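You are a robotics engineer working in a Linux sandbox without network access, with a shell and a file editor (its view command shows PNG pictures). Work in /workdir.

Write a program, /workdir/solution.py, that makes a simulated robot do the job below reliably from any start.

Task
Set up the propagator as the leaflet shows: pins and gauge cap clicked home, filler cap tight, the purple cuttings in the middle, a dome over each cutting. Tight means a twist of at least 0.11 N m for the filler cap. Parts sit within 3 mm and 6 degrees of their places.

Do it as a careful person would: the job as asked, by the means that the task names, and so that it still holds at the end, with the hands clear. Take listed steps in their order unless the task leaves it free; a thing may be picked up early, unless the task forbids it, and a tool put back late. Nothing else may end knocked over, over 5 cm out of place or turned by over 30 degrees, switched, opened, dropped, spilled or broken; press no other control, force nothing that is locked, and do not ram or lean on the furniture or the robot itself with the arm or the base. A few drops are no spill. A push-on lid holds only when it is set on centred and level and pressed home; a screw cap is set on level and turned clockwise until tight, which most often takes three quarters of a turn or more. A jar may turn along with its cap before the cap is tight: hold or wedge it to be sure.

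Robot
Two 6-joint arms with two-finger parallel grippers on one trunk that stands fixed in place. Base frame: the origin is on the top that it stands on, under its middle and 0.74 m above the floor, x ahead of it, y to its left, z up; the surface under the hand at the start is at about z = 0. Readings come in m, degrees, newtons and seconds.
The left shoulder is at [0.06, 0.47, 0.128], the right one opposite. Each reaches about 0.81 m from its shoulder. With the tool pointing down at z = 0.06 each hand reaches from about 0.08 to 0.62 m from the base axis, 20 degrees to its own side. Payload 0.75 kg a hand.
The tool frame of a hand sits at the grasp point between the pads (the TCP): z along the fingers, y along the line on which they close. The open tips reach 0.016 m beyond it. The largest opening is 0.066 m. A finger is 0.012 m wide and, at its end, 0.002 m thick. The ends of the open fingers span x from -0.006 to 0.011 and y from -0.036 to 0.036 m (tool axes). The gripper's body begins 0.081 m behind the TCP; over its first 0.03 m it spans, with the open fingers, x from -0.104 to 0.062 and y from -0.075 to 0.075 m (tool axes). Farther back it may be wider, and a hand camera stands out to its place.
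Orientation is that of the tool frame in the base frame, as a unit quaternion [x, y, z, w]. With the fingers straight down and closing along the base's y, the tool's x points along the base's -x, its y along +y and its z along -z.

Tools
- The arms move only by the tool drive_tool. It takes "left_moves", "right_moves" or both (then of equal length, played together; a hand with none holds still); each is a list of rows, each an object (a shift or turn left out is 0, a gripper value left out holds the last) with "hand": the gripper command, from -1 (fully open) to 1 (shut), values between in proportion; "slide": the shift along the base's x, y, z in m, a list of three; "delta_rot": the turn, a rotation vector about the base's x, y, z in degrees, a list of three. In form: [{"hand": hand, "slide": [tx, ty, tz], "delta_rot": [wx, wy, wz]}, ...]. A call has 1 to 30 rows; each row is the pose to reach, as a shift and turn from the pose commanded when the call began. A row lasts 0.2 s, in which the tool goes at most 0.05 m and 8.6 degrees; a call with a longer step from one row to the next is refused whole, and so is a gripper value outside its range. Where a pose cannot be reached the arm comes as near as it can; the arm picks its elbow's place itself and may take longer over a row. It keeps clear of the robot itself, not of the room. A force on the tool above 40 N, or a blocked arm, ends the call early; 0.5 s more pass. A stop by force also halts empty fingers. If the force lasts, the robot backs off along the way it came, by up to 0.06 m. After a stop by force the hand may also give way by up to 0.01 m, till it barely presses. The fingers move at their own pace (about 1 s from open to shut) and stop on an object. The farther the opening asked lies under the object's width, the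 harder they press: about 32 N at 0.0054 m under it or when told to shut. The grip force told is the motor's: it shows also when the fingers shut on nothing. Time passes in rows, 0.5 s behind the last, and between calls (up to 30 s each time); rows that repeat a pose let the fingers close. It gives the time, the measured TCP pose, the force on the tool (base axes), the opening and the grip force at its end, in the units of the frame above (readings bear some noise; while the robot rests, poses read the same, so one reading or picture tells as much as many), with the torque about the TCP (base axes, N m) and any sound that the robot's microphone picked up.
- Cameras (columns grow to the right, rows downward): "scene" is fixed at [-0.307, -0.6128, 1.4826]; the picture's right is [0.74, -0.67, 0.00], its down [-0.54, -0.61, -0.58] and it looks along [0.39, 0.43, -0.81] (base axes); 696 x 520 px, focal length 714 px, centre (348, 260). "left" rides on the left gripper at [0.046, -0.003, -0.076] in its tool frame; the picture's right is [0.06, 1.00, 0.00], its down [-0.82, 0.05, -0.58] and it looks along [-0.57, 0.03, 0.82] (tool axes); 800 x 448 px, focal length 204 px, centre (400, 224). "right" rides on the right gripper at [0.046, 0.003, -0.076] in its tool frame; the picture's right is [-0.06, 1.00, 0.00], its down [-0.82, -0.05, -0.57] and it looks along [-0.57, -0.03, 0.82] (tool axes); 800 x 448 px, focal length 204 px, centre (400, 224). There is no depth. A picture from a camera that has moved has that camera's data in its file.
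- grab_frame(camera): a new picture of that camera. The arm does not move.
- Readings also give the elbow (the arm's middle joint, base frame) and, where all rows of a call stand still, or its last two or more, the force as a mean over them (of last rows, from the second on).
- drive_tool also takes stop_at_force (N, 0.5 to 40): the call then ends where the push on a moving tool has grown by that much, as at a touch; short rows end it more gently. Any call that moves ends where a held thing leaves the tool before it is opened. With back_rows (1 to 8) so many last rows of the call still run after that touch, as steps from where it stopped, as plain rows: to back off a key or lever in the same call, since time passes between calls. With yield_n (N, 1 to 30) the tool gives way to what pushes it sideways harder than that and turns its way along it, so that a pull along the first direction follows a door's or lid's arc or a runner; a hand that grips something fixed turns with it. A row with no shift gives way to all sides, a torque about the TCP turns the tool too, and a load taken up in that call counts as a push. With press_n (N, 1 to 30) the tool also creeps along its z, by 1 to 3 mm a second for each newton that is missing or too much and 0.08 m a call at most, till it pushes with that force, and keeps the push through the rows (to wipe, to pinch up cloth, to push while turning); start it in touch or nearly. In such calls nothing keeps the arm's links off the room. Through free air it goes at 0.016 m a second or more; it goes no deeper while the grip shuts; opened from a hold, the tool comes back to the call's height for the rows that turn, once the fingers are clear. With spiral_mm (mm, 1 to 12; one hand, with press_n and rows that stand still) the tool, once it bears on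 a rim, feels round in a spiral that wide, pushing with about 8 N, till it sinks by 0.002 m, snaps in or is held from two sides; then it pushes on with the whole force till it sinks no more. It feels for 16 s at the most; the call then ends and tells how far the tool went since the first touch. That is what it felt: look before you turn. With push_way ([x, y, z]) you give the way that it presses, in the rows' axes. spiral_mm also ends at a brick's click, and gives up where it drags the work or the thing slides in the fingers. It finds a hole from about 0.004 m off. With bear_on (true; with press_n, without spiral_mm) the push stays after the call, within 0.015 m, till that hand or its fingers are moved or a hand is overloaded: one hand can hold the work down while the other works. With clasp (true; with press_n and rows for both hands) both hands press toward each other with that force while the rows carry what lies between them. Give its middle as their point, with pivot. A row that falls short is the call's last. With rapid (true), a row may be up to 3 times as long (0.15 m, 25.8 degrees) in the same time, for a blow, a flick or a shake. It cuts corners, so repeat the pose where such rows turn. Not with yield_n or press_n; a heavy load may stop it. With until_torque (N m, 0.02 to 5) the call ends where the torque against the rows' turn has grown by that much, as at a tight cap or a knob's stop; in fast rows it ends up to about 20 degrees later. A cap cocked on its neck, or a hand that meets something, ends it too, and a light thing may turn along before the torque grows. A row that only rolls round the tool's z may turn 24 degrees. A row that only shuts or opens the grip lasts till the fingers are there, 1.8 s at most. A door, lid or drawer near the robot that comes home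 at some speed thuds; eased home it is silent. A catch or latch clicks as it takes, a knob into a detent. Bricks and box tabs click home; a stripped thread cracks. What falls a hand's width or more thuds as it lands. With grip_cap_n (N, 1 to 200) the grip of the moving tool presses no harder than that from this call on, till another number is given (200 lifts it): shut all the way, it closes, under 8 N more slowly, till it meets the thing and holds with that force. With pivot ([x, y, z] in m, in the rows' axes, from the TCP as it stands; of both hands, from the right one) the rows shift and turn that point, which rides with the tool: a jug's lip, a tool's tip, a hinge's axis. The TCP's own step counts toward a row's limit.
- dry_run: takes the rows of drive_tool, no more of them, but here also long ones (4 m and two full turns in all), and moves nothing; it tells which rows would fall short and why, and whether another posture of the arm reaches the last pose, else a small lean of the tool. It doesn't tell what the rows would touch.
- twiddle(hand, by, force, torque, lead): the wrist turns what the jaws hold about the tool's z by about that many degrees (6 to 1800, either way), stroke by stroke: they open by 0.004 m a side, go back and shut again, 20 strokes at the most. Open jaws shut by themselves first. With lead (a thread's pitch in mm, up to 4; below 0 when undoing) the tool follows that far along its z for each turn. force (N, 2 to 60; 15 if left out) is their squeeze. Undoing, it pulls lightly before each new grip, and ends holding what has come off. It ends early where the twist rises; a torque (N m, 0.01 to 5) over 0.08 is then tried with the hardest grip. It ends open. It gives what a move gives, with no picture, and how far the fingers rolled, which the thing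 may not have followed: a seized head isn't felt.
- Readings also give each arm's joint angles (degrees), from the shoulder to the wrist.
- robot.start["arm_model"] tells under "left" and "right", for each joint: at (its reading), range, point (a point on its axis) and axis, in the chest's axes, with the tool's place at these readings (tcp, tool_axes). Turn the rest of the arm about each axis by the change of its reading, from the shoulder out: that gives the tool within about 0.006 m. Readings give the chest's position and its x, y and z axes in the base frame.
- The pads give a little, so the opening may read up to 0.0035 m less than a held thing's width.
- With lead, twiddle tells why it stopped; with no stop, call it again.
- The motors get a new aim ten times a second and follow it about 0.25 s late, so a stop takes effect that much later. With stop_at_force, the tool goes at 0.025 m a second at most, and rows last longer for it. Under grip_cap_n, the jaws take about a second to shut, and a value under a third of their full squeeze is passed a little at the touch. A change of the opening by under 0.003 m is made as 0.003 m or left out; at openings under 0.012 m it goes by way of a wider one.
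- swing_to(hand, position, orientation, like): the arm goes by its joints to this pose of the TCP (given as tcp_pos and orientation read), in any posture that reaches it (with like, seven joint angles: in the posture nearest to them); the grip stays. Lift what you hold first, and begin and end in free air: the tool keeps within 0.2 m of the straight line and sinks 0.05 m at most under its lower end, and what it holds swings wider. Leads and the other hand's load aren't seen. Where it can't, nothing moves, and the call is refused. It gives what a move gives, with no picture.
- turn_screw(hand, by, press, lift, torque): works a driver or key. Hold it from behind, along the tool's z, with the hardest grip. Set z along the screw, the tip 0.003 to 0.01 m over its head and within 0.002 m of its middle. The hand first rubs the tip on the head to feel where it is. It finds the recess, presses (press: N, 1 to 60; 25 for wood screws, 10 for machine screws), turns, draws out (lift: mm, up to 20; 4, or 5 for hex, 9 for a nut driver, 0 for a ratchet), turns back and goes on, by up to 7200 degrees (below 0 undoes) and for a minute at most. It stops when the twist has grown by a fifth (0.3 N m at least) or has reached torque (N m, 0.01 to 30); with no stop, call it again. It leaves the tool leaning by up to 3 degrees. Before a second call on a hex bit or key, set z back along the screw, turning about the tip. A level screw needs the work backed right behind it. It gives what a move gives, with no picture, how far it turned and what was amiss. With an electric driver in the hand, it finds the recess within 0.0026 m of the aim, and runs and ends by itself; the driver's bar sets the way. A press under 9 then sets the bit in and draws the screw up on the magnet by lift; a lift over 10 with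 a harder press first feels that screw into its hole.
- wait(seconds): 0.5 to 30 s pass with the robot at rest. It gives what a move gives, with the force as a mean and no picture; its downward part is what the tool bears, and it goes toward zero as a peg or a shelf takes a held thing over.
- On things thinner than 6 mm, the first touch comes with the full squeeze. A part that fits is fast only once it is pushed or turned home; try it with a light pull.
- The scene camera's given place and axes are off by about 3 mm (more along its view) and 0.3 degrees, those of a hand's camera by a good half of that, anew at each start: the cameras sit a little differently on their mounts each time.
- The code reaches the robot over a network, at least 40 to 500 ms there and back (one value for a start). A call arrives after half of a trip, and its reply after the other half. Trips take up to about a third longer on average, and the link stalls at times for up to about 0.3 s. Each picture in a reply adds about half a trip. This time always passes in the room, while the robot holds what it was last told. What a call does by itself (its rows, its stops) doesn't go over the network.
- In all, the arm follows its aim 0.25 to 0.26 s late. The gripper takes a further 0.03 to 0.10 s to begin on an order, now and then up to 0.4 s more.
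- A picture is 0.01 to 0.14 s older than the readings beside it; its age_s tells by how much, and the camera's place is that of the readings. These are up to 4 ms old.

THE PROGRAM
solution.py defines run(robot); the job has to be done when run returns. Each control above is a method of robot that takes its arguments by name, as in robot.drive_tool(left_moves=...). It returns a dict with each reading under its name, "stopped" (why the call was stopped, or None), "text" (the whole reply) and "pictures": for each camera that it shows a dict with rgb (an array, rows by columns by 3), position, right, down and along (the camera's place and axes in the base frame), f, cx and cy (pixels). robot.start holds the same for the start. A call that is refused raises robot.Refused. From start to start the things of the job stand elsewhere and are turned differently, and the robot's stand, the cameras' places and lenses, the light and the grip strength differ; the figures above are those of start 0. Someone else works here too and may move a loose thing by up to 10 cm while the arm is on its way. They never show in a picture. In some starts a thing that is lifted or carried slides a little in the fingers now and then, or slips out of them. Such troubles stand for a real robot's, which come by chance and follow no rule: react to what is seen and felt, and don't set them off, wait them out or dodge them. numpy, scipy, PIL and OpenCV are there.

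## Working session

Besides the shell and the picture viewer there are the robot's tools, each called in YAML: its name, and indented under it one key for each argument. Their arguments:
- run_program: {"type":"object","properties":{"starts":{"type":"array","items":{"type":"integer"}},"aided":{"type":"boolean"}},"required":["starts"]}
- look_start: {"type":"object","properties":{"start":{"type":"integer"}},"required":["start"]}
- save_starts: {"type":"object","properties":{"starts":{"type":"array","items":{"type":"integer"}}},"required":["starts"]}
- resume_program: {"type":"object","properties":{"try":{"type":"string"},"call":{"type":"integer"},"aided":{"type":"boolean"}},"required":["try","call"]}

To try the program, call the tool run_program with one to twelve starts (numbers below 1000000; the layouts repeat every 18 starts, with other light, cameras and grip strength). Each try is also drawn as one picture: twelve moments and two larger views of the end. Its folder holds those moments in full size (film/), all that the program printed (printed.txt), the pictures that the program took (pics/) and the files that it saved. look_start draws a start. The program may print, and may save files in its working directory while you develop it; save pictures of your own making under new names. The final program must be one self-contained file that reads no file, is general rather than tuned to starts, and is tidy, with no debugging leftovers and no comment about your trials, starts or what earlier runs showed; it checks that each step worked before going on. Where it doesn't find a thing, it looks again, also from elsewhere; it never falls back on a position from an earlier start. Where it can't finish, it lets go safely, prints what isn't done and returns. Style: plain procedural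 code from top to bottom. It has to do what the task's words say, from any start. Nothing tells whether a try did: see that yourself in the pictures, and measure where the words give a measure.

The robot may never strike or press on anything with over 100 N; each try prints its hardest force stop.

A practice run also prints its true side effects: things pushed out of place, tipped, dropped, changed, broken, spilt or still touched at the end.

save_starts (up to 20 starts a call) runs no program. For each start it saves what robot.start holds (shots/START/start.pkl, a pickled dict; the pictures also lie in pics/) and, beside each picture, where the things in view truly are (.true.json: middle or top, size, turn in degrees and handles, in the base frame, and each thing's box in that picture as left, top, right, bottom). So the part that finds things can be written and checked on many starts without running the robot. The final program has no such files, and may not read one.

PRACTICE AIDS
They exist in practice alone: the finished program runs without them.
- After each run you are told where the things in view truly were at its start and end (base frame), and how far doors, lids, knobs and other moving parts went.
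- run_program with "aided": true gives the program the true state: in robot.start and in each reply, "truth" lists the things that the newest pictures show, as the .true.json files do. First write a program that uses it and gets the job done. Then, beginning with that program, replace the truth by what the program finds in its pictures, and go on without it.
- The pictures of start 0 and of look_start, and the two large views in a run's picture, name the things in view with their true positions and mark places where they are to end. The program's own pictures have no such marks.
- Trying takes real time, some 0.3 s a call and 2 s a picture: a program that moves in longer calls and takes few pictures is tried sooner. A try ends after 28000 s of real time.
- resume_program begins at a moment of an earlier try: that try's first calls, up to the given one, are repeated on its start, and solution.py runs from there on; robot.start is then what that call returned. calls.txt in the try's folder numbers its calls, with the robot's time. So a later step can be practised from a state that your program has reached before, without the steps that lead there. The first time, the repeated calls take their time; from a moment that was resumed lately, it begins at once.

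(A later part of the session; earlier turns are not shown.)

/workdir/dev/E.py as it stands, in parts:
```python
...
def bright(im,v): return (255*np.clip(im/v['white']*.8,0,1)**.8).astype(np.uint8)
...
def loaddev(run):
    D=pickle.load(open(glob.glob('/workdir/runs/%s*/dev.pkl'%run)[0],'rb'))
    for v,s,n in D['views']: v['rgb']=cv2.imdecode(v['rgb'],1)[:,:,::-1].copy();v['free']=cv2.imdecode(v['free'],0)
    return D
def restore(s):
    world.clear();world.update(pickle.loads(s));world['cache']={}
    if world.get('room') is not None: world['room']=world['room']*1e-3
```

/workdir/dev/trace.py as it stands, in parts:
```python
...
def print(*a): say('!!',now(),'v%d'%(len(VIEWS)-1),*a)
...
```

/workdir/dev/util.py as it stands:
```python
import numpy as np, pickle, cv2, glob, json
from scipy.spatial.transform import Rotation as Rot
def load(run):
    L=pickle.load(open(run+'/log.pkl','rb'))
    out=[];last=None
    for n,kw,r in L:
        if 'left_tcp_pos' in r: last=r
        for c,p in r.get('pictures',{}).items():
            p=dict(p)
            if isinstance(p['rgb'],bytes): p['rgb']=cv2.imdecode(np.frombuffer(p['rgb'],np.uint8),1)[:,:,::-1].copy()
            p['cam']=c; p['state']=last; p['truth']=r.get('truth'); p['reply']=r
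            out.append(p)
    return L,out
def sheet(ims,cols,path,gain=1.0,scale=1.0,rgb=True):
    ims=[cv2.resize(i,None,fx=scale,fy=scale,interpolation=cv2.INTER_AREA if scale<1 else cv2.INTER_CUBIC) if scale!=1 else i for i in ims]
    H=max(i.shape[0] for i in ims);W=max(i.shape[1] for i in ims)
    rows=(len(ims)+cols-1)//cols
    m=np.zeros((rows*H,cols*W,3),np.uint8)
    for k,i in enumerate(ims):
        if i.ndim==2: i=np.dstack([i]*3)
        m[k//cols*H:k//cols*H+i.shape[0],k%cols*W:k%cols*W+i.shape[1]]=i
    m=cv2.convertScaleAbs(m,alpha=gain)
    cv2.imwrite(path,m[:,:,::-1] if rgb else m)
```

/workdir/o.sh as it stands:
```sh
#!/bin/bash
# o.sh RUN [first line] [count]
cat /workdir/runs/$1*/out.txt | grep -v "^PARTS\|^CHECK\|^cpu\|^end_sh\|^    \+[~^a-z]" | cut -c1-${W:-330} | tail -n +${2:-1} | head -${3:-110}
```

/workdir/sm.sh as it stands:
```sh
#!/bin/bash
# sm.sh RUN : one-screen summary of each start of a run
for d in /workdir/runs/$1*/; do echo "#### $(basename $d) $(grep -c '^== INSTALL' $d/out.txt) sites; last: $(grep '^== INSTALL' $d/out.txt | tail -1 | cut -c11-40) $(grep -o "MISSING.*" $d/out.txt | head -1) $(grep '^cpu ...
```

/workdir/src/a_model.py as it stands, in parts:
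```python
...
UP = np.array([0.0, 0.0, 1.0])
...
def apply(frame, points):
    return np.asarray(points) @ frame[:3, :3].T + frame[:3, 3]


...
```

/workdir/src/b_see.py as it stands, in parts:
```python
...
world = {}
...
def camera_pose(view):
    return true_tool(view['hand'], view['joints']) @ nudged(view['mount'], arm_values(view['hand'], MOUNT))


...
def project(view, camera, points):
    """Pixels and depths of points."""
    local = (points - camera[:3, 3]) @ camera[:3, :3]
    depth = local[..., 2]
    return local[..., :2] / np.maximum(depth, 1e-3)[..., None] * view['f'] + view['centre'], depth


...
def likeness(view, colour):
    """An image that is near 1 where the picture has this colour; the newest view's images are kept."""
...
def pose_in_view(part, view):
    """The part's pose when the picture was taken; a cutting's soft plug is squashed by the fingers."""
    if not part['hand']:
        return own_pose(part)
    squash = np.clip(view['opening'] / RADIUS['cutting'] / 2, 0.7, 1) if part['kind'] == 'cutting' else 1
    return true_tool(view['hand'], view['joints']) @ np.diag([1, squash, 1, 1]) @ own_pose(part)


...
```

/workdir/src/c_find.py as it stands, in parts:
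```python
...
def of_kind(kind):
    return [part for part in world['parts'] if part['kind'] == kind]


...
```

run_program:
  starts: [1,2,3,4,5,8]

```text
start 1: the program ran to its end; ended at 1877 s after 1236 calls; force stops 0; side effects: none; picture: runs/027_start1/film.png
truly, at the start (base frame, m): propagator trough middle [0.339, 0.131, 0.03], turned -93.0 degrees; propagator deck middle [0.246, 0.14, 0.013], turned -91.0 degrees; wick pot middle [0.127, -0.136, 0.02], turned 147.0 degrees; green cutting middle [0.236, 0.37, 0.055], turned 94.0 degrees; plant dome middle [0.473, 0.286, 0.046], turned -129.0 degrees; wick pot middle [0.556, -0.113, 0.02], turned 27.0 degrees; purple cutting middle [0.17, 0.366, 0.055], turned 174.0 degrees; plant dome middle [0.427, 0.206, 0.046], turned 85.0 degrees; wick pot middle [0.26, -0.105, 0.02], turned -178.0 degrees; purple cutting middle [0.302, 0.375, 0.055], turned -106.0 degrees; plant dome middle [0.446, 0.069, 0.046], turned 24.0 degrees; wick pot middle [0.399, -0.141, 0.02], turned 96.0 degrees; green cutting middle [0.448, 0.355, 0.05], turned -76.0 degrees; plant dome middle [0.451, -0.034, 0.046], turned 76.0 degrees; gauge tube middle [0.184, 0.114, 0.036], turned 111.0 degrees; gauge float middle [0.346, -0.211, 0.048], turned 89.0 degrees
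truly, at the end (base frame, m): propagator trough middle [0.338, 0.131, 0.03], turned -93.0 degrees; propagator deck middle [0.339, 0.132, 0.065], turned -93.0 degrees; wick pot middle [0.334, 0.044, 0.062], turned -20.0 degrees; green cutting middle [0.333, 0.043, 0.096], turned 91.0 degrees; plant dome middle [0.334, 0.043, 0.117], turned -163.0 degrees; wick pot middle [0.336, 0.104, 0.062], turned 23.0 degrees; purple cutting middle [0.337, 0.104, 0.096], turned -70.0 degrees; plant dome middle [0.345, 0.218, 0.117], turned 66.0 degrees; wick pot middle [0.345, 0.218, 0.062], turned 164.0 degrees; purple cutting middle [0.341, 0.159, 0.096], turned -169.0 degrees; plant dome middle [0.341, 0.16, 0.117], turned 21.0 degrees; wick pot middle [0.341, 0.16, 0.062], turned 4.0 degrees; green cutting middle [0.345, 0.218, 0.096], turned -97.0 degrees; plant dome middle [0.337, 0.104, 0.117], turned 72.0 degrees; gauge tube middle [0.33, -0.001, 0.052], turned 109.0 degrees; gauge float middle [0.33, -0.001, 0.063], turned 119.0 degrees
ALL DONE

start 2: the program ran to its end; ended at 1123 s after 668 calls; force stops 0; side effects: none; picture: runs/027_start2/film.png
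truly, at the start (base frame, m): propagator trough middle [0.295, 0.138, 0.03], turned -89.0 degrees; propagator deck middle [0.193, 0.123, 0.013], turned -88.0 degrees; wick pot middle [0.081, 0.196, 0.02], turned -66.0 degrees; green cutting middle [0.249, 0.382, 0.055], turned 90.0 degrees; plant dome middle [0.4, 0.253, 0.046], turned 109.0 degrees; wick pot middle [0.38, -0.1, 0.02], turned 103.0 degrees; purple cutting middle [0.233, 0.495, 0.05], turned 146.0 degrees; plant dome middle [0.377, 0.181, 0.046], turned 90.0 degrees; wick pot middle [0.487, -0.242, 0.02], turned 117.0 degrees; purple cutting middle [0.315, 0.383, 0.055], turned -110.0 degrees; plant dome middle [0.443, 0.167, 0.046], turned -8.0 degrees; wick pot middle [0.416, 0.001, 0.02], turned -47.0 degrees; green cutting middle [0.451, 0.437, 0.05], turned -125.0 degrees; plant dome middle [0.397, 0.076, 0.046], turned -3.0 degrees; gauge tube middle [0.369, -0.268, 0.036], turned -88.0 degrees; gauge float middle [0.353, -0.182, 0.048], turned 90.0 degrees
truly, at the end (base frame, m): propagator trough middle [0.295, 0.138, 0.03], turned -89.0 degrees; propagator deck middle [0.295, 0.138, 0.065], turned -89.0 degrees; wick pot middle [0.081, 0.196, 0.02], turned -66.0 degrees; green cutting middle [0.249, 0.382, 0.055], turned 90.0 degrees; plant dome middle [0.4, 0.253, 0.046], turned 109.0 degrees; wick pot middle [0.38, -0.1, 0.02], turned 103.0 degrees; purple cutting middle [0.233, 0.495, 0.05], turned 146.0 degrees; plant dome middle [0.377, 0.181, 0.046], turned 90.0 degrees; wick pot middle [0.487, -0.242, 0.02], turned 117.0 degrees; purple cutting middle [0.315, 0.383, 0.055], turned -110.0 degrees; plant dome middle [0.443, 0.167, 0.046], turned -8.0 degrees; wick pot middle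 [0.416, 0.001, 0.02], turned -47.0 degrees; green cutting middle [0.451, 0.437, 0.05], turned -125.0 degrees; plant dome middle [0.397, 0.077, 0.046], turned -3.0 degrees; gauge tube middle [0.299, 0.005, 0.052], turned -21.0 degrees; gauge float middle [0.387, -0.01, 0.004], turned -30.0 degrees

start 3: the program ran to its end; ended at 1665 s after 1004 calls; force stops 0; side effects: none; picture: runs/027_start3/film.png
truly, at the start (base frame, m): propagator trough middle [0.329, 0.196, 0.03], turned -87.0 degrees; propagator deck middle [0.207, 0.195, 0.013], turned -92.0 degrees; wick pot middle [0.431, 0.107, 0.02], turned -37.0 degrees; green cutting middle [0.321, 0.443, 0.055], turned 87.0 degrees; plant dome middle [0.418, 0.329, 0.046], turned -70.0 degrees; wick pot middle [0.164, -0.04, 0.02], turned -133.0 degrees; purple cutting middle [0.183, 0.446, 0.05], turned 136.0 degrees; plant dome middle [0.447, 0.213, 0.046], turned -177.0 degrees; wick pot middle [0.457, -0.203, 0.02], turned 40.0 degrees; purple cutting middle [0.387, 0.44, 0.055], turned -113.0 degrees; plant dome middle [0.527, -0.117, 0.046], turned -99.0 degrees; wick pot middle [0.332, -0.051, 0.02], turned -32.0 degrees; green cutting middle [0.453, 0.437, 0.055], turned -33.0 degrees; plant dome middle [0.476, -0.018, 0.046], turned -96.0 degrees; gauge tube middle [0.379, -0.202, 0.036], turned 8.0 degrees; gauge float middle [0.403, -0.132, 0.048], turned 90.0 degrees
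truly, at the end (base frame, m): propagator trough middle [0.329, 0.196, 0.03], turned -87.0 degrees; propagator deck middle [0.329, 0.195, 0.065], turned -87.0 degrees; wick pot middle [0.325, 0.282, 0.062], turned -71.0 degrees; green cutting middle [0.324, 0.282, 0.096], turned 26.0 degrees; plant dome middle [0.418, 0.329, 0.046], turned -70.0 degrees; wick pot middle [0.33, 0.166, 0.062], turned -99.0 degrees; purple cutting middle [0.183, 0.446, 0.05], turned 136.0 degrees; plant dome middle [0.447, 0.213, 0.046], turned -177.0 degrees; wick pot middle [0.333, 0.108, 0.062], turned -180.0 degrees; purple cutting middle [0.327, 0.223, 0.096], turned 174.0 degrees; plant dome middle [0.527, -0.117, 0.046], turned -99.0 degrees; wick pot middle [0.327, 0.224, 0.062], turned -15.0 degrees; green cutting middle [0.451, 0.437, 0.055], turned -33.0 degrees; plant dome middle [0.476, -0.018, 0.046], turned -96.0 degrees; gauge tube middle [0.334, 0.062, 0.052], turned 102.0 degrees; gauge float middle [0.335, 0.062, 0.063], turned 78.0 degrees

start 4: the program ran to its end; ended at 1346 s after 772 calls; force stops 0; side effects: none; picture: runs/027_start4/film.png
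truly, at the start (base frame, m): propagator trough middle [0.347, 0.113, 0.03], turned -90.0 degrees; propagator deck middle [0.247, 0.132, 0.013], turned -93.0 degrees; wick pot middle [0.157, -0.111, 0.02], turned -46.0 degrees; green cutting middle [0.269, 0.418, 0.055], turned 87.0 degrees; plant dome middle [0.494, 0.287, 0.046], turned 95.0 degrees; wick pot middle [0.258, -0.103, 0.02], turned -73.0 degrees; purple cutting middle [0.204, 0.422, 0.055], turned 167.0 degrees; plant dome middle [0.493, 0.161, 0.046], turned 97.0 degrees; wick pot middle [0.507, -0.239, 0.02], turned 162.0 degrees; purple cutting middle [0.335, 0.415, 0.055], turned -113.0 degrees; plant dome middle [0.484, 0.094, 0.046], turned -5.0 degrees; wick pot middle [0.447, -0.086, 0.02], turned -165.0 degrees; green cutting middle [0.401, 0.411, 0.055], turned -33.0 degrees; plant dome middle [0.427, 0.015, 0.046], turned 102.0 degrees; gauge tube middle [0.512, -0.003, 0.036], turned 83.0 degrees; gauge float middle [0.415, -0.177, 0.048], turned 88.0 degrees
truly, at the end (base frame, m): propagator trough middle [0.347, 0.113, 0.03], turned -90.0 degrees; propagator deck middle [0.347, 0.113, 0.065], turned -90.0 degrees; wick pot middle [0.157, -0.111, 0.02], turned -46.0 degrees; green cutting middle [0.269, 0.418, 0.055], turned 87.0 degrees; plant dome middle [0.494, 0.287, 0.046], turned 95.0 degrees; wick pot middle [0.258, -0.103, 0.02], turned -73.0 degrees; purple cutting middle [0.204, 0.422, 0.055], turned 167.0 degrees; plant dome middle [0.493, 0.161, 0.046], turned 97.0 degrees; wick pot middle [0.507, -0.239, 0.02], turned 162.0 degrees; purple cutting middle [0.335, 0.415, 0.055], turned -113.0 degrees; plant dome middle [0.484, 0.094, 0.046], turned -5.0 degrees;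 wick pot middle [0.447, -0.086, 0.02], turned -165.0 degrees; plant dome middle [0.428, 0.014, 0.046], turned 102.0 degrees; gauge tube middle [0.347, -0.022, 0.052], turned 79.0 degrees; gauge float middle [0.396, 0.05, 0.004], turned -7.0 degrees; deck pin middle [0.348, -0.053, 0.065], turned -60.0 degrees

start 5: the program ran to its end; ended at 1239 s after 771 calls; force stops 0; side effects: none; picture: runs/027_start5/film.png
truly, at the start (base frame, m): propagator trough middle [0.349, 0.14, 0.03], turned -93.0 degrees; propagator deck middle [0.232, 0.157, 0.013], turned 89.0 degrees; wick pot middle [0.336, -0.094, 0.02], turned -57.0 degrees; green cutting middle [0.31, 0.378, 0.055], turned 90.0 degrees; plant dome middle [0.482, 0.231, 0.046], turned 97.0 degrees; wick pot middle [0.481, -0.079, 0.02], turned -87.0 degrees; purple cutting middle [0.244, 0.378, 0.055], turned 170.0 degrees; plant dome middle [0.506, 0.464, 0.046], turned -35.0 degrees; wick pot middle [0.391, -0.261, 0.02], turned 160.0 degrees; purple cutting middle [0.376, 0.378, 0.055], turned -110.0 degrees; plant dome middle [0.471, 0.09, 0.046], turned -53.0 degrees; wick pot middle [0.474, -0.225, 0.02], turned -76.0 degrees; green cutting middle [0.442, 0.378, 0.055], turned -30.0 degrees; plant dome middle [0.464, 0.003, 0.046], turned 88.0 degrees; gauge tube middle [0.068, -0.049, 0.036], turned -168.0 degrees; gauge float middle [0.34, -0.184, 0.048], turned 88.0 degrees
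truly, at the end (base frame, m): propagator trough middle [0.349, 0.14, 0.03], turned -93.0 degrees; propagator deck middle [0.349, 0.139, 0.065], turned -93.0 degrees; wick pot middle [0.336, -0.094, 0.02], turned -57.0 degrees; green cutting middle [0.31, 0.378, 0.055], turned 90.0 degrees; plant dome middle [0.482, 0.231, 0.046], turned 97.0 degrees; wick pot middle [0.481, -0.079, 0.02], turned -87.0 degrees; purple cutting middle [0.244, 0.378, 0.055], turned 170.0 degrees; plant dome middle [0.506, 0.464, 0.046], turned -35.0 degrees; wick pot middle [0.391, -0.261, 0.02], turned 160.0 degrees; purple cutting middle [0.376, 0.378, 0.055], turned -110.0 degrees; plant dome middle [0.471, 0.09, 0.046], turned -53.0 degrees; wick pot middle [0.474, -0.225, 0.02], turned -76.0 degrees; green cutting middle [0.442, 0.378, 0.055], turned -30.0 degrees; plant dome middle [0.464, 0.002, 0.046], turned 88.0 degrees; gauge tube middle [0.342, 0.005, 0.052], turned 158.0 degrees; gauge float middle [0.495, 0.072, 0.004], turned -55.0 degrees

start 8: the program ran to its end; ended at 696 s after 452 calls; force stops 0; side effects: none; picture: runs/027_start8/film.png
truly, at the start (base frame, m): propagator trough middle [0.29, 0.099, 0.03], turned -85.0 degrees; propagator deck middle [0.188, 0.138, 0.013], turned -90.0 degrees; wick pot middle [0.082, 0.069, 0.02], turned 39.0 degrees; green cutting middle [0.254, 0.36, 0.055], turned 90.0 degrees; plant dome middle [0.473, 0.396, 0.046], turned 85.0 degrees; wick pot middle [0.063, -0.203, 0.02], turned 32.0 degrees; purple cutting middle [0.026, 0.318, 0.05], turned 174.0 degrees; plant dome middle [0.402, 0.262, 0.046], turned -27.0 degrees; wick pot middle [0.135, -0.105, 0.02], turned -23.0 degrees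; purple cutting middle [0.262, 0.444, 0.015], turned 95.0 degrees; plant dome middle [0.426, 0.154, 0.046], turned -55.0 degrees; wick pot middle [0.43, -0.044, 0.02], turned -176.0 degrees; green cutting middle [0.386, 0.361, 0.055], turned -30.0 degrees; plant dome middle [0.433, 0.067, 0.046], turned 14.0 degrees; gauge tube middle [0.486, -0.12, 0.036], turned -8.0 degrees; gauge float middle [0.341, -0.179, 0.048], turned 102.0 degrees
truly, at the end (base frame, m): propagator trough middle [0.29, 0.099, 0.03], turned -85.0 degrees; propagator deck middle [0.29, 0.099, 0.065], turned -85.0 degrees; wick pot middle [0.082, 0.069, 0.02], turned 39.0 degrees; green cutting middle [0.254, 0.36, 0.055], turned 90.0 degrees; plant dome middle [0.473, 0.396, 0.046], turned 85.0 degrees; wick pot middle [0.063, -0.203, 0.02], turned 32.0 degrees; purple cutting middle [0.026, 0.318, 0.05], turned 174.0 degrees; plant dome middle [0.402, 0.262, 0.046], turned -27.0 degrees; wick pot middle [0.135, -0.105, 0.02], turned -23.0 degrees; purple cutting middle [0.262, 0.444, 0.015], turned 95.0 degrees; plant dome middle [0.426, 0.154, 0.046], turned -55.0 degrees; wick pot middle [0.43, -0.044, 0.02], turned -176.0 degrees; green cutting middle [0.386, 0.361, 0.055], turned -30.0 degrees; plant dome middle [0.433, 0.067, 0.046], turned 14.0 degrees; gauge tube middle [0.486, -0.12, 0.036], turned -8.0 degrees; gauge float middle [0.341, -0.179, 0.048], turned 102.0 degrees
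```

```bash
cd /workdir; ./sm.sh 027 12
```

```text
#### 027_start1 19 sites; last:  ('dome', 87, 18.6) MISSING [] cpu 151.62
!! 782 v139 the cutting is not where it was; trying again
!! 801 v142 the cutting is not where it was; trying again
!! 820 v145 the cutting is not where it was; trying again
!! 839 v148 the cutting is not where it was; trying again
!! 859 v151 the cutting is not where it was; trying again
  BLOCKED 999 [-1.4, 1.4, -0.3]
  BLOCKED 1007 [0.3, 0.7, 1.9]
  BLOCKED 1021 [-5.0, 5.6, -4.3]
!! 1024 v184 the dome does not go in; trying again
#### 027_start2 6 sites; last:  ('float', 134, -34.2) MISSING [] cpu 124.4
  BLOCKED 241 [0.4, -4.3, -0.9]
  BLOCKED 479 [-5.1, -7.0, -5.3]
  BLOCKED 483 [5.5, 12.1, 4.8]
   [484 drive_tool] heard: thud
!! 488 v82 the float does not sit right; trying again
!! 504 v86 there is no clear grasp on the float; trying again
!! 521 v90 there is no clear grasp on the float; trying again
!! 537 v94 there is no clear grasp on the float; trying again
!! 553 v98 there is no clear grasp on the float; trying again
!! 569 v102 there is no clear grasp on the float; trying again
!! 585 v106 there is no clear grasp on the float; trying again
!! 601 v110 there is no clear grasp on the float; trying again
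#### 027_start3 14 sites; last:  ('cutting', 29, -8.2, 'purple MISSING [] cpu 130.32
  BLOCKED 260 [3.7, 3.8, -0.1]
  BLOCKED 272 [-1.8, -0.4, -2.2]
!! 807 v147 the cutting is not where it was; trying again
!! 903 v176 the cutting is not where it was; trying again
!! 999 v205 the cutting is not where it was; trying again
!! 1001 v205 the cutting cannot be put in its place
#### 027_start4 6 sites; last:  ('float', 134, -34.2) MISSING [] cpu 127.15
  BLOCKED 255 [0.2, 1.7, -0.8]
  BLOCKED 268 [4.2, 11.0, 0.8]
  BLOCKED 279 [0.6, -2.6, -1.9]
  BLOCKED 297 [-2.6, -9.5, -2.4]
!! 300 v66 the pin does not go in; trying again
  BLOCKED 589 [-4.4, -4.3, -4.9]
!! 594 v105 the float does not sit right; trying again
!! 609 v109 there is no clear grasp on the float; trying again
!! 625 v113 there is no clear grasp on the float; trying again
!! 641 v117 there is no clear grasp on the float; trying again
!! 657 v121 there is no clear grasp on the float; trying again
!! 673 v125 there is no clear grasp on the float; trying again
#### 027_start5 6 sites; last:  ('float', 134, -34.2) MISSING [] cpu 123.22
  BLOCKED 185 [5.3, -5.5, 0.0]
  BLOCKED 193 [0.9, -0.4, -1.6]
  BLOCKED 206 [-1.3, 1.9, -1.1]
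  BLOCKED 222 [-5.8, 6.9, -2.1]
!! 225 v54 the pin does not go in; trying again
  BLOCKED 331 [1.5, 2.4, -1.6]
  BLOCKED 339 [-0.3, 1.8, -0.3]
  BLOCKED 560 [1.7, 0.9, -0.7]
  BLOCKED 581 [-5.3, -10.0, -6.8]
   [582 drive_tool] heard: thud
!! 586 v105 the float does not sit right; trying again
!! 608 v110 the float is not where it was; trying again
#### 027_start8 4 sites; last:  ('filler cap', -134, 15.5) MISSING [] cpu 87.51
!! 261 v55 there is no clear grasp on the filler cap; trying again
!! 354 v83 there is no clear grasp on the filler cap; trying again
!! 449 v111 there is no clear grasp on the filler cap; trying again
!! 451 v111 the filler cap cannot be put in its place
```

View /workdir/runs/027_start1/film.png

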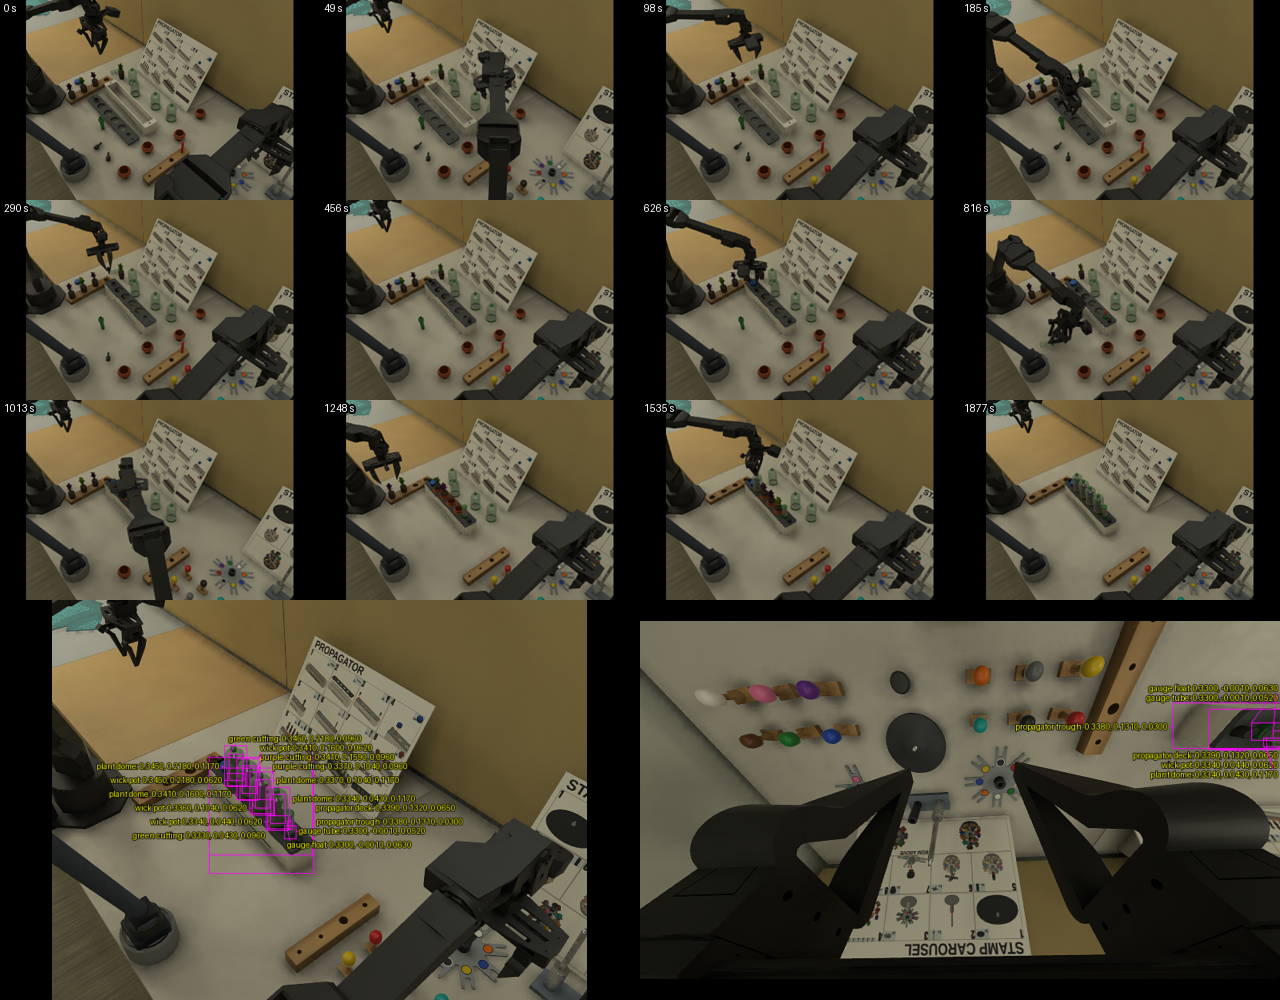

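```bash
cd /workdir; for s in 1 2 3 4 5; do echo "### $s"; W=170 ./o.sh 027_start$s 1 400 | awk '/INSTALL \(.float/{p=1} /INSTALL \(.gauge/{p=0} p' | head -17; done
```

```text
### 1
== INSTALL ('float', 134, -34.2)
PLAN 441 v75 float@[ 352 -210   48] right take yaw45 tilt14 put yaw56 tilt14 
  shut 7.8 20.3
  v77 held float [0.57, 0.77, 0.78, 0.82]  [-7.2 -0.1  1.4] [-0.  -4.8 -0.1]
  v78 held float [0.57, 0.57, 0.75, 0.78]  [6.6 0.7 5.9] [-0.5  3.8  0.2]
  lined 465 v79 [ 0.58  0.1  76.71]
  lower 60.0 off [-0.7  -1.35 59.73]
  lower 2.0 off [ 0.06 -1.01 -0.07]
  MISFIT 478 v81 float [0.29 0.68 0.19] 
### 2
== INSTALL ('float', 134, -34.2)
PLAN 454 v76 float@[ 352 -180   48] right take yaw45 tilt15 put yaw62 tilt14 
  shut 7.8 20.6
  v78 held float [0.62, 0.69, 0.72, 0.71]  [-7.8 -0.6  1.3] [ 0.3 -5.5 -0.1]
  lined 476 v80 [ 0.4   0.26 77.21]
  BLOCKED 479 [-5.1, -7.0, -5.3]
  lower 60.0 off [-2.18  0.5  70.18]
  v81 held float [0.56, 0.56, 0.55, 0.73]  [ 7.  -0.2  7. ] [0.1 4.6 0. ]
  BLOCKED 483 [5.5, 12.1, 4.8]
  lower 2.0 off [-1.99 -0.04 61.71]
   [484 drive_tool] heard: thud
  v82 see float [0.06, 0.02, 0.08, 0.02] FAIL [0. 0. 0.] [0. 0. 0.]
!! 488 v82 the float does not sit right; trying again
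SEARCH 490 v83 float {}
  after search ['float@[384  -8   4] ax[-0.49 -0.87 -0.01]'] []
!! 504 v86 there is no clear grasp on the float; trying again
SEARCH 506 v87 float {}
### 3
== INSTALL ('float', 134, -34.2)
PLAN 467 v81 float@[ 406 -131   48] right take yaw74 tilt30 put yaw62 tilt30 
  shut 7.3 25.4
  lined 489 v85 [-0.29  0.96 76.42]
  lower 60.0 off [ 0.06  0.12 60.45]
  lower 2.0 off [-1.77 -0.8   1.04]
  MISFIT 502 v87 float [0.43 0.62 0.25] 
### 4
== INSTALL ('float', 134, -34.2)
PLAN 561 v99 float@[ 415 -180   47] right take yaw45 tilt15 put yaw60 tilt15 
  shut 7.8 20.5
  v101 held float [0.65, 0.77, 0.71, 0.69]  [-7.8 -0.6  1.6] [ 0.3 -5.2 -0.1]
  v102 held float [0.58, 0.58, 0.65, 0.78]  [ 3.  -1.   7.7] [ 0.9  0.4 -0.1]
  lined 584 v103 [-1.01 -0.05 72.87]
  lower 60.0 off [-1.86  0.66 62.69]
  BLOCKED 589 [-4.4, -4.3, -4.9]
  lower 2.0 off [-4.83  3.19 55.15]
  v105 see float [0.07, 0.05, 0.04, 0.03] FAIL [0. 0. 0.] [0. 0. 0.]
!! 594 v105 the float does not sit right; trying again
SEARCH 596 v106 float {}
  after search ['float@[396  49   3] ax[ 0.12  0.99 -0.02]'] []
!! 609 v109 there is no clear grasp on the float; trying again
SEARCH 611 v110 float {}
  after search ['float@[397  47   3] ax[0.13 0.99 0.01]'] []
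!! 625 v113 there is no clear grasp on the float; trying again
### 5
== INSTALL ('float', 134, -34.2)
PLAN 534 v95 float@[ 337 -188   47] right take yaw44 tilt14 put yaw56 tilt14 
  shut 7.8 22.9
  v97 held float [0.64, 0.64, 0.71, 0.69]  [-6.8 -0.   0.8] [-0.1 -4.2 -0.1]
  lined 558 v99 [-0.34 -0.85 71.38]
  BLOCKED 560 [1.7, 0.9, -0.7]
  lower 60.0 off [-1.27  1.4  70.97]
  v100 held float [0.58, 0.58, 0.45, 0.4]  [ 0.2  0.  -0.3] [-0.   0.2  0. ]
  v101 held float [0.59, 0.59, 0.69, 0.64]  [3.5 0.1 5.3] [-0.   1.8 -0. ]
  lined 575 v103 [ 0.49 -0.01 77.05]
  lower 60.0 off [-0.84 -0.08 64.94]
  BLOCKED 581 [-5.3, -10.0, -6.8]
  lower 2.0 off [-1.43  0.71 64.9 ]
   [582 drive_tool] heard: thud
  v105 see float [0.09, 0.06, 0.06, 0.03] FAIL [0. 0. 0.] [0. 0. 0.]
!! 586 v105 the float does not sit right; trying again
SEARCH 588 v106 float {}
```

```bash
cd /workdir/dev; export OPENBLAS_NUM_THREADS=1; python show.py 027_start2 4 400 77:float:70:25 78:float:70:25 80:float,tube:70:25 81:float,tube:70:25; cp ../v/a.png /tmp/1.png;  python show.py 027_start3 4 400 82:float:70:25 83:float:70:25 85:float,tube:70:25 86:float,tube:70:25; cp ../v/a.png /tmp/2.png; python -c "
import cv2,numpy as np
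cv2.imwrite('/workdir/v/a.png',np.vstack([cv2.imread('/tmp/%d.png'%k) for k in (1,2)]))"
```

```text
(no output)
```

View /workdir/v/a.png

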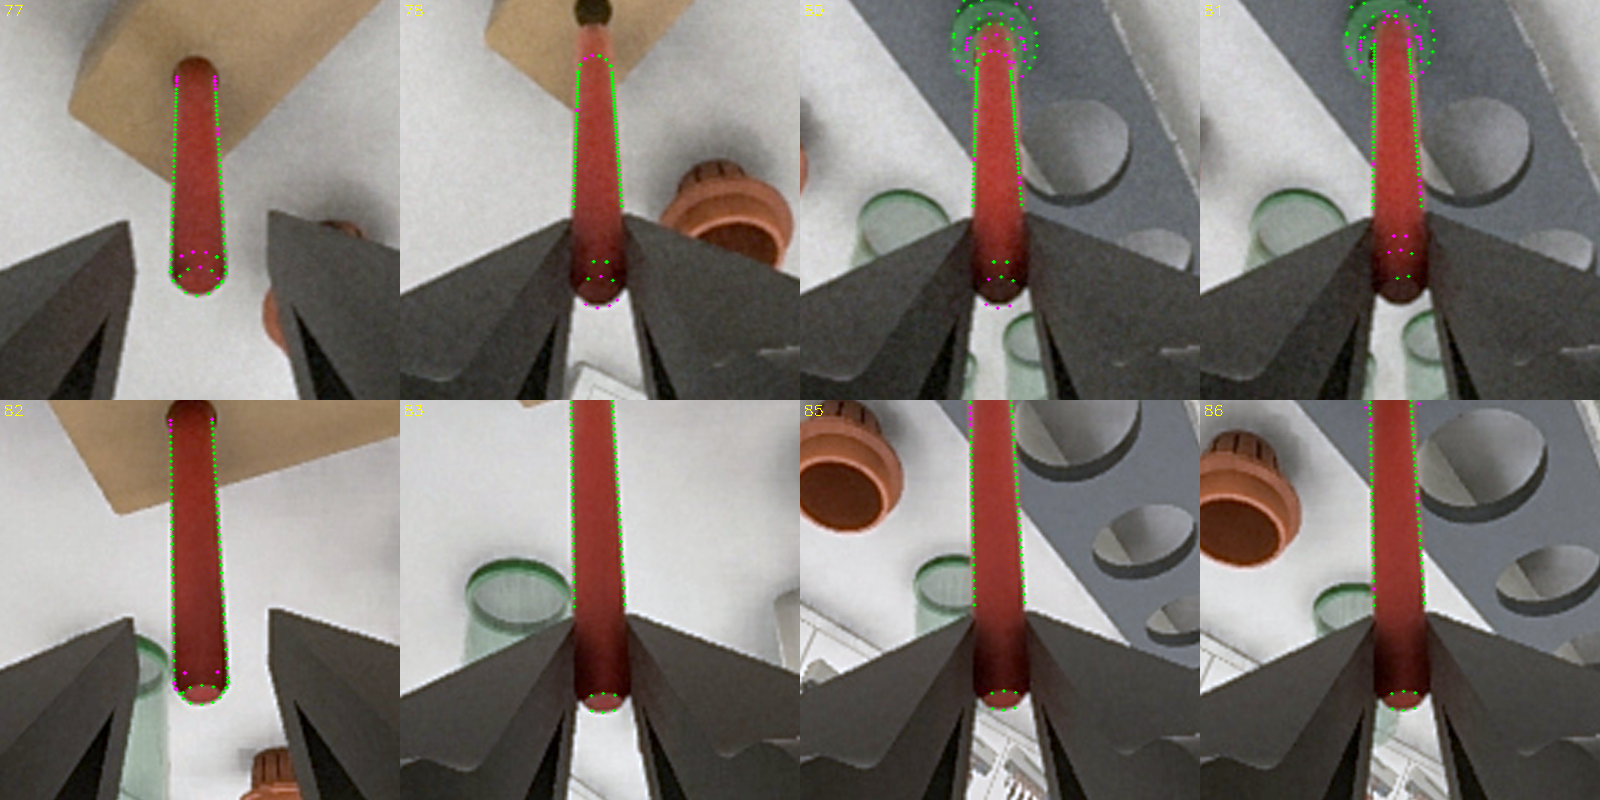

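```bash
cd /workdir/dev; export OPENBLAS_NUM_THREADS=1; cat > t27.py <<'E'
from E import *
ims=[]
for run,ns in (('027_start1',(77,78)),('027_start2',(78,79)),('027_start3',(83,84)),('027_start4',(101,102)),('027_start5',(97,98))):
    D=loaddev(run)
    for n in ns:
        v=D['views'][n][0];restore(D['views'][n][1]);p=of_kind('float')[0]
        c=project(v,camera_pose(v),apply(pose_in_view(p,v),UP*.02)[None])[0][0]
        S=7;M=np.array([[S,0,80-S*c[0]],[0,S,200-S*c[1]]])
        a=bright(cv2.warpAffine(v['rgb'],M,(160,400),flags=cv2.INTER_CUBIC),v)
        b=np.dstack([(255*np.clip(cv2.warpAffine(likeness(v,'red'),M,(160,400)),0,1)).astype(np.uint8)]*3)
        ims.append(np.vstack([a,b]))
        if n==ns[0]:
            L=world['cache']['logs'];col=L[int(c[1])-24:int(c[1])+9:3,int(round(c[0]))];print(run,'r-g',col[:,0]-col[:,1],'\n           b-g',col[:,2]-col[:,1])
sheet(ims,10,'/workdir/v/a.png')
E
python t27.py
```

```text
027_start1 r-g [0.68 0.72 0.79 0.89 0.94 1.   1.02 1.05 1.09 1.12 1.08] 
           b-g [-0.35 -0.33 -0.38 -0.36 -0.33 -0.39 -0.32 -0.24 -0.22 -0.18 -0.26]
027_start2 r-g [0.62 0.74 0.8  0.9  0.94 0.95 1.02 1.02 1.07 1.07 1.11] 
           b-g [-0.34 -0.35 -0.31 -0.27 -0.33 -0.31 -0.32 -0.28 -0.2  -0.19 -0.19]
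027_start3 r-g [0.76 0.85 0.9  0.96 0.98 1.01 1.06 1.05 1.08 1.14 1.09] 
           b-g [-0.28 -0.29 -0.31 -0.29 -0.29 -0.33 -0.3  -0.28 -0.27 -0.25 -0.22]
027_start4 r-g [0.56 0.67 0.79 0.83 0.91 0.95 1.02 1.04 1.06 1.07 1.1 ] 
           b-g [-0.33 -0.34 -0.31 -0.26 -0.28 -0.31 -0.25 -0.26 -0.28 -0.26 -0.22]
027_start5 r-g [0.46 0.63 0.7  0.79 0.89 0.96 0.98 1.05 1.06 1.08 1.06] 
           b-g [-0.28 -0.3  -0.33 -0.32 -0.3  -0.3  -0.25 -0.24 -0.25 -0.24 -0.26]
```

View /workdir/v/a.png

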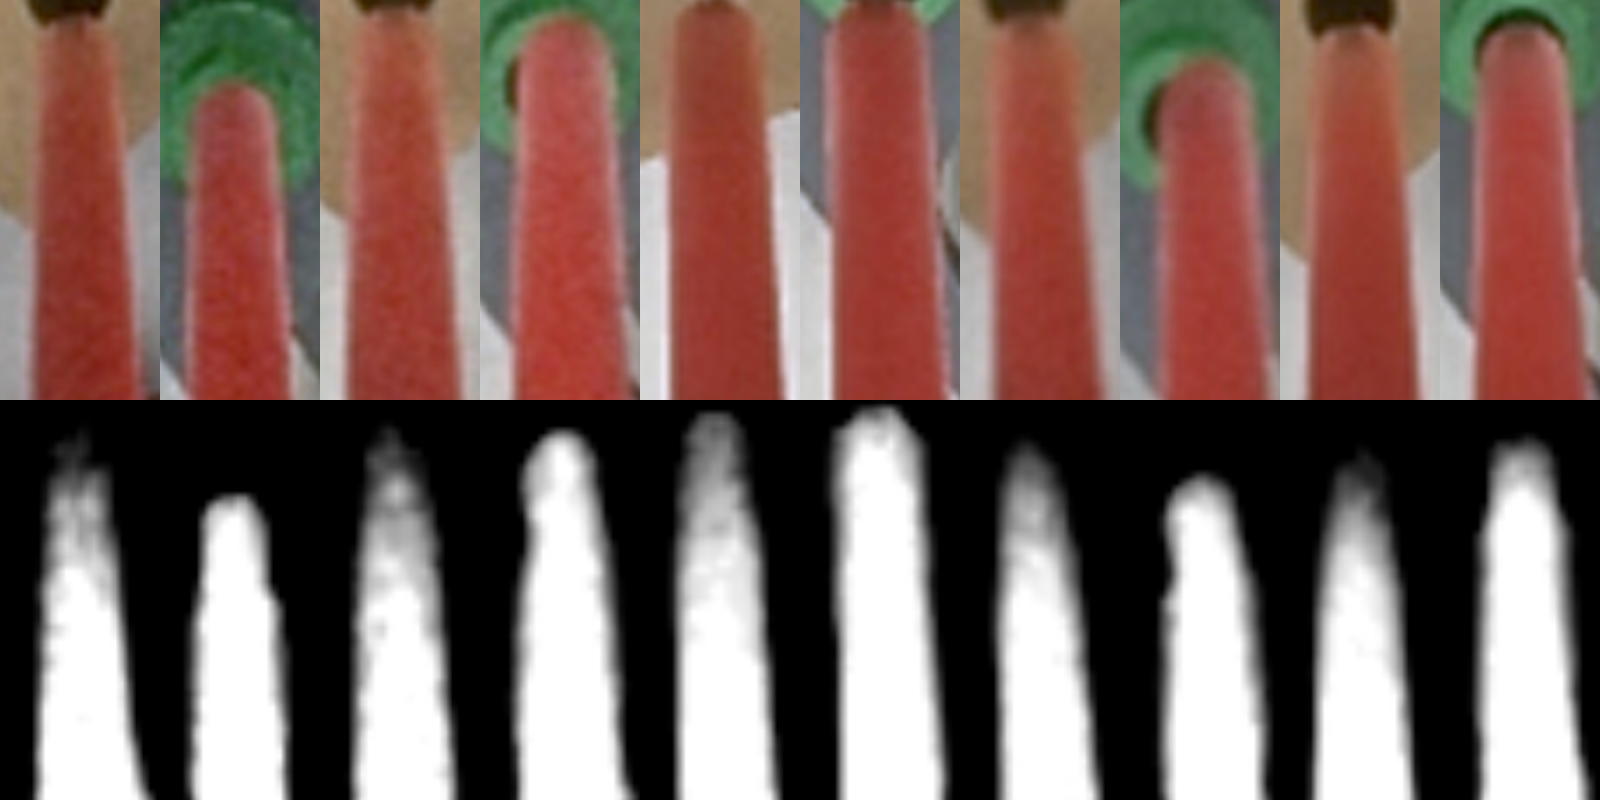

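```bash
cd /workdir; for s in 1 2 3 4 5 8; do echo "### $s"; W=130 ./o.sh 027_start$s 1 400 | awk '/INSTALL \(.pin/{p=1} /INSTALL \(.filler/{p=0} p' | grep -v "shut\|dry_run\|INSTALL\| see pin.*\[0\.\|push" | sed 's/PLAN [0-9]* //; s/@\[[^]]*\]//' | head -36; done
```

```text
### 1
v36 pin ax[-0.97 -0.25 -0.02] left take yaw14 tilt0 put yaw-29 tilt0 via [0.12  0.115 0.008]
v40 pin ax[-0.87  0.5   0.  ] left take yaw150 tilt40 put yaw-108 tilt50 
  lined 176 v44 [ 0.25 -0.42 28.5 ]
  lower 12.5 off [-0.33  0.45 15.04]
  lower 9.0 off [-1.35  0.12 10.42]
   [192 drive_tool] heard: snap
  MISFIT 196 v47 pin [ 0.85 -0.29  0.78] 
v48 pin ax[-0.54 -0.84 -0.02] left take yaw57 tilt0 put yaw-60 tilt0 via [ 0.185 -0.066  0.008]
  v50 held pin [0.96]  [ 1.   0.2 -1.1] [ 0.   0.1 -0.3]
v52 pin ax[-0.5   0.87  0.  ] right take yaw119 tilt40 put yaw11 tilt49 
  v55 held pin [0.8, 0.8, 0.94]  [-0.2 -0.1 -1. ] [ 0.1 -2.2 -0.2]
  lined 253 v56 [ 0.39 -0.33 25.44]
  lower 12.5 off [-0.66 -0.26 15.5 ]
  lower 9.0 off [ 0.01 -0.2  13.29]
   [271 drive_tool] heard: snap
  MISFIT 275 v59 pin [ 0.58 -0.79  1.06] 
### 2
v36 pin ax[-0.71  0.71 -0.03] left take yaw135 tilt41 put yaw92 tilt49 
  lined 158 v40 [ 0.42  0.03 28.23]
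  lower 12.5 off [-0.4   0.46 14.2 ]
  lower 9.0 off [-0.24 -0.03 10.62]
   [175 drive_tool] heard: snap
  MISFIT 179 v43 pin [0.6  0.49 0.35] 
v44 pin ax[ 0.91 -0.41 -0.01] right take yaw155 tilt0 put yaw89 tilt0 via [0.14  0.096 0.008]
v48 pin ax[-0. -1.  0.] left take yaw-90 tilt40 put yaw-27 tilt49 
  lined 239 v52 [ 0.42 -0.02 24.46]
  BLOCKED 241 [0.4, -4.3, -0.9]
  lower 12.5 off [ 1.3   1.17 20.14]
  lined 256 v56 [ 0.11 -0.03 28.15]
  lower 12.5 off [ 0.47  0.96 15.06]
  lower 9.0 off [-0.19 -0.33 12.73]
   [276 drive_tool] heard: snap
  MISFIT 280 v59 pin [0.3  0.51 0.84] 
### 3
v36 pin ax[-0.14 -0.99 -0.02] left take yaw-98 tilt1 put yaw0 tilt0 via [0.072 0.08  0.008]
v40 pin ax[1. 0. 0.] left take yaw0 tilt40 put yaw93 tilt50 
  v43 held pin [0.52, 0.52, 0.52, 0.48]  [ 0.4  0.  -0.4] [ 0.   0.1 -0. ]
  v44 held pin [0.47, 0.47, 0.51, 0.47]  [-0.2  0.1 -0.3] [-0.1 -0.3  0.1]
  lined 186 v45 [ 0.26  0.29 27.2 ]
  lower 12.5 off [-0.15  0.51 14.85]
  lower 9.0 off [ 0.25 -0.71 11.21]
   [202 drive_tool] heard: snap
  MISFIT 206 v48 pin [ 0.66 -0.11  0.95] 
v49 pin ax[-0.99 -0.1  -0.01] right take yaw5 tilt0 put yaw30 tilt0 via [ 0.106 -0.085  0.008]
v53 pin ax[-0.87 -0.5   0.  ] right take yaw-150 tilt40 put yaw108 tilt49 
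  lined 258 v57 [ 0.12  0.02 26.29]
  BLOCKED 260 [3.7, 3.8, -0.1]
  lower 12.5 off [-3.38  0.73 22.58]
  lined 270 v60 [ 0.6  -0.18 26.43]
  BLOCKED 272 [-1.8, -0.4, -2.2]
  lower 12.5 off [ 0.52  0.67 20.81]
  v61 held pin [0.71, 0.71, 0.82, 0.83]  [ 1.9  0.2 -1.3] [-0.2  6.1  0.3]
  v62 held pin [0.67, 0.67, 0.79, 0.82]  [-1.9 -0.1  3.1] [ 0.  -3.5 -0. ]
  lined 283 v63 [-0.17  0.64 25.75]
  lower 12.5 off [-1.05 -0.43 15.3 ]
  lower 9.0 off [-1.19  0.15 14.06]
   [302 drive_tool] heard: snap
  MISFIT 306 v66 pin [0.41 0.2  0.31] 
### 4
v36 pin ax[ 0.44  0.9  -0.  ] right take yaw-116 tilt0 put yaw-150 tilt0 via [0.1   0.013 0.008]
v40 pin ax[0.87 0.5  0.  ] left take yaw29 tilt40 put yaw-104 tilt49 
  lined 182 v44 [-0.07 -0.22 26.32]
  lower 12.5 off [-0.12  0.66 14.4 ]
  lower 9.0 off [-1.24  0.5  10.64]
   [198 drive_tool] heard: snap
  MISFIT 202 v47 pin [0.56 0.09 0.33] 
v48 pin ax[ 0.94 -0.35  0.01] right take yaw159 tilt39 put yaw150 tilt50 
  v51 see deck [0.54, 0.51, 0.5]  [-0.1  0.9  0.1] [ 0. -0. -0.]
  v52 see deck [0.4, 0.52, 0.8]  [-0.3  3.3  0.2] [ 0.   0.  -0.5]
  lined 253 v55 [-0.94 -0.12 23.98]
  BLOCKED 255 [0.2, 1.7, -0.8]
  lower 12.5 off [-1.14  1.99 22.53]
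  v57 held pin [0.74, 0.74, 0.86, 0.75]  [ 2.  -0.3 -0.1] [0.1 3.3 0.2]
  lined 266 v58 [-0.32  0.18 25.55]
  BLOCKED 268 [4.2, 11.0, 0.8]
  lower 12.5 off [-1.51  2.33 24.27]
  lined 277 v61 [ 0.18 -0.45 27.  ]
  BLOCKED 279 [0.6, -2.6, -1.9]
  lower 12.5 off [-0.39  2.51 24.17]
  lined 294 v65 [-0.64  0.13 28.26]
  BLOCKED 297 [-2.6, -9.5, -2.4]
  lower 12.5 off [-1.7   1.95 24.46]
!! 300 v66 the pin does not go in; trying again
  v67 held pin [0.77, 0.77, 0.98]  [-2.4 -0.5  0.4] [ 0.3 -3.   0.2]
SEARCH 310 v68 pin {}
  after search ['pin', 'pin@[  69 -232    9] ax[ 0.93 -0.36 -0.02]'] []
v72 pin ax[ 0.93 -0.36 -0.02] right take yaw159 tilt41 put yaw-29 tilt49 
  lined 350 v76 [ 0.28  0.11 26.58]
  lower 12.5 off [-0.11 -1.22 14.97]
  lower 9.0 off [-0.62 -0.51 11.86]
   [367 drive_tool] heard: snap
  MISFIT 371 v79 pin [0.4  0.63 0.47] 
### 5
v36 pin ax[ 0.99 -0.15 -0.01] left take yaw-8 tilt0 put yaw-90 tilt0 via [0.14  0.102 0.008]
v40 pin ax[-0. -1.  0.] left take yaw-90 tilt40 put yaw86 tilt50 
  v43 held pin [0.61, 0.61, 0.66, 0.84]  [-0.1 -0.4  3.8] [0.  3.6 0. ]
  lined 183 v44 [-0.31 -0.52 24.58]
  BLOCKED 185 [5.3, -5.5, 0.0]
  lower 12.5 off [-0.08  0.56 20.08]
  lined 190 v46 [-0.24 -0.5  27.84]
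  BLOCKED 193 [0.9, -0.4, -1.6]
  lower 12.5 off [ 0.29  0.26 20.32]
  lined 204 v49 [-0.21  0.15 24.62]
  BLOCKED 206 [-1.3, 1.9, -1.1]
  lower 12.5 off [-0.52  0.51 19.99]
  lined 219 v53 [ 0.29  0.2  28.11]
  BLOCKED 222 [-5.8, 6.9, -2.1]
  lower 12.5 off [ 0.39  1.65 21.2 ]
!! 225 v54 the pin does not go in; trying again
SEARCH 235 v56 pin {}
  after search ['pin ax[-1.    0.03 -0.02]', 'pin@[140  82   9] ax[ 0.02 -1.   -0.02]'] []
v60 pin ax[ 0.02 -1.   -0.02] left take yaw-89 tilt41 put yaw86 tilt50 
  lined 273 v64 [-0.47 -0.57 26.76]
  lower 12.5 off [ 0.41  0.84 14.09]
  lower 9.0 off [ 1.1  -0.06 10.44]
   [290 drive_tool] heard: snap
  MISFIT 294 v67 pin [0.59 0.13 0.42] 
v68 pin ax[-1.    0.03 -0.02] right take yaw178 tilt40 put yaw11 tilt49 
  lined 329 v72 [-0.65 -0.33 23.55]
  BLOCKED 331 [1.5, 2.4, -1.6]
  lower 12.5 off [-0.35  0.6  19.02]
  lined 336 v74 [ 0.47 -0.35 27.87]
  BLOCKED 339 [-0.3, 1.8, -0.3]
  lower 12.5 off [-0.86  0.92 19.66]
  lined 344 v76 [ 0.27 -0.03 27.04]
  lower 12.5 off [-0.95 -0.03 15.91]
  lower 9.0 off [-0.17 -0.16 11.42]
   [361 drive_tool] heard: snap
  MISFIT 365 v79 pin [0.55 0.05 0.26] 
### 8
v36 pin ax[ 0.63  0.77 -0.02] right take yaw-129 tilt1 put yaw-150 tilt0 via [ 0.078 -0.047  0.008]
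v40 pin ax[0.87 0.5  0.  ] left take yaw-150 tilt48 put yaw95 tilt42 
  lined 180 v44 [ 0.15 -0.12 28.33]
  lower 12.5 off [ 0.69 -0.16 14.25]
  lower 9.0 off [-0.12  0.26 11.15]
   [197 drive_tool] heard: snap
  MISFIT 201 v47 pin [ 0.7  -0.36  0.81] 
v48 pin ax[-0.96  0.29  0.  ] right take yaw163 tilt39 put yaw20 tilt49 
  lined 230 v52 [ 0.37  0.26 24.55]
  lower 12.5 off [-0.19  0.76 15.85]
  lower 9.0 off [-0.87  1.09 14.85]
   [249 drive_tool] heard: snap
  MISFIT 253 v55 pin [0.58 0.5  0.57] 
```

```bash
cd /workdir/dev; export OPENBLAS_NUM_THREADS=1; cat > sh.sh <<'E'
#!/bin/bash
# sh.sh cols size "RUN v.. v.." "RUN v.." : stacked sheets
c=$1;s=$2;shift 2;k=0;rm -f /tmp/sh_*.png
for a in "$@"; do set -- $a; r=$1; shift; python show.py $r $c $s "$@"; cp ../v/a.png /tmp/sh_$k.png; k=$((k+1)); done
python -c "
import cv2,numpy as np,glob
cv2.imwrite('/workdir/v/a.png',np.vstack([cv2.imread(f) for f in sorted(glob.glob('/tmp/sh_*.png'))]))"
E
chmod +x sh.sh; G=1.5 ./sh.sh 4 400 "027_start5 41:pin:70:0 42:pin:70:0 43:pin,deck:70:0 45:pin,deck:70:0" "027_start3 41:pin:70:0 42:pin:70:0 43:pin,deck:70:0 45:pin,deck:70:0"
```

```text
(no output)
```

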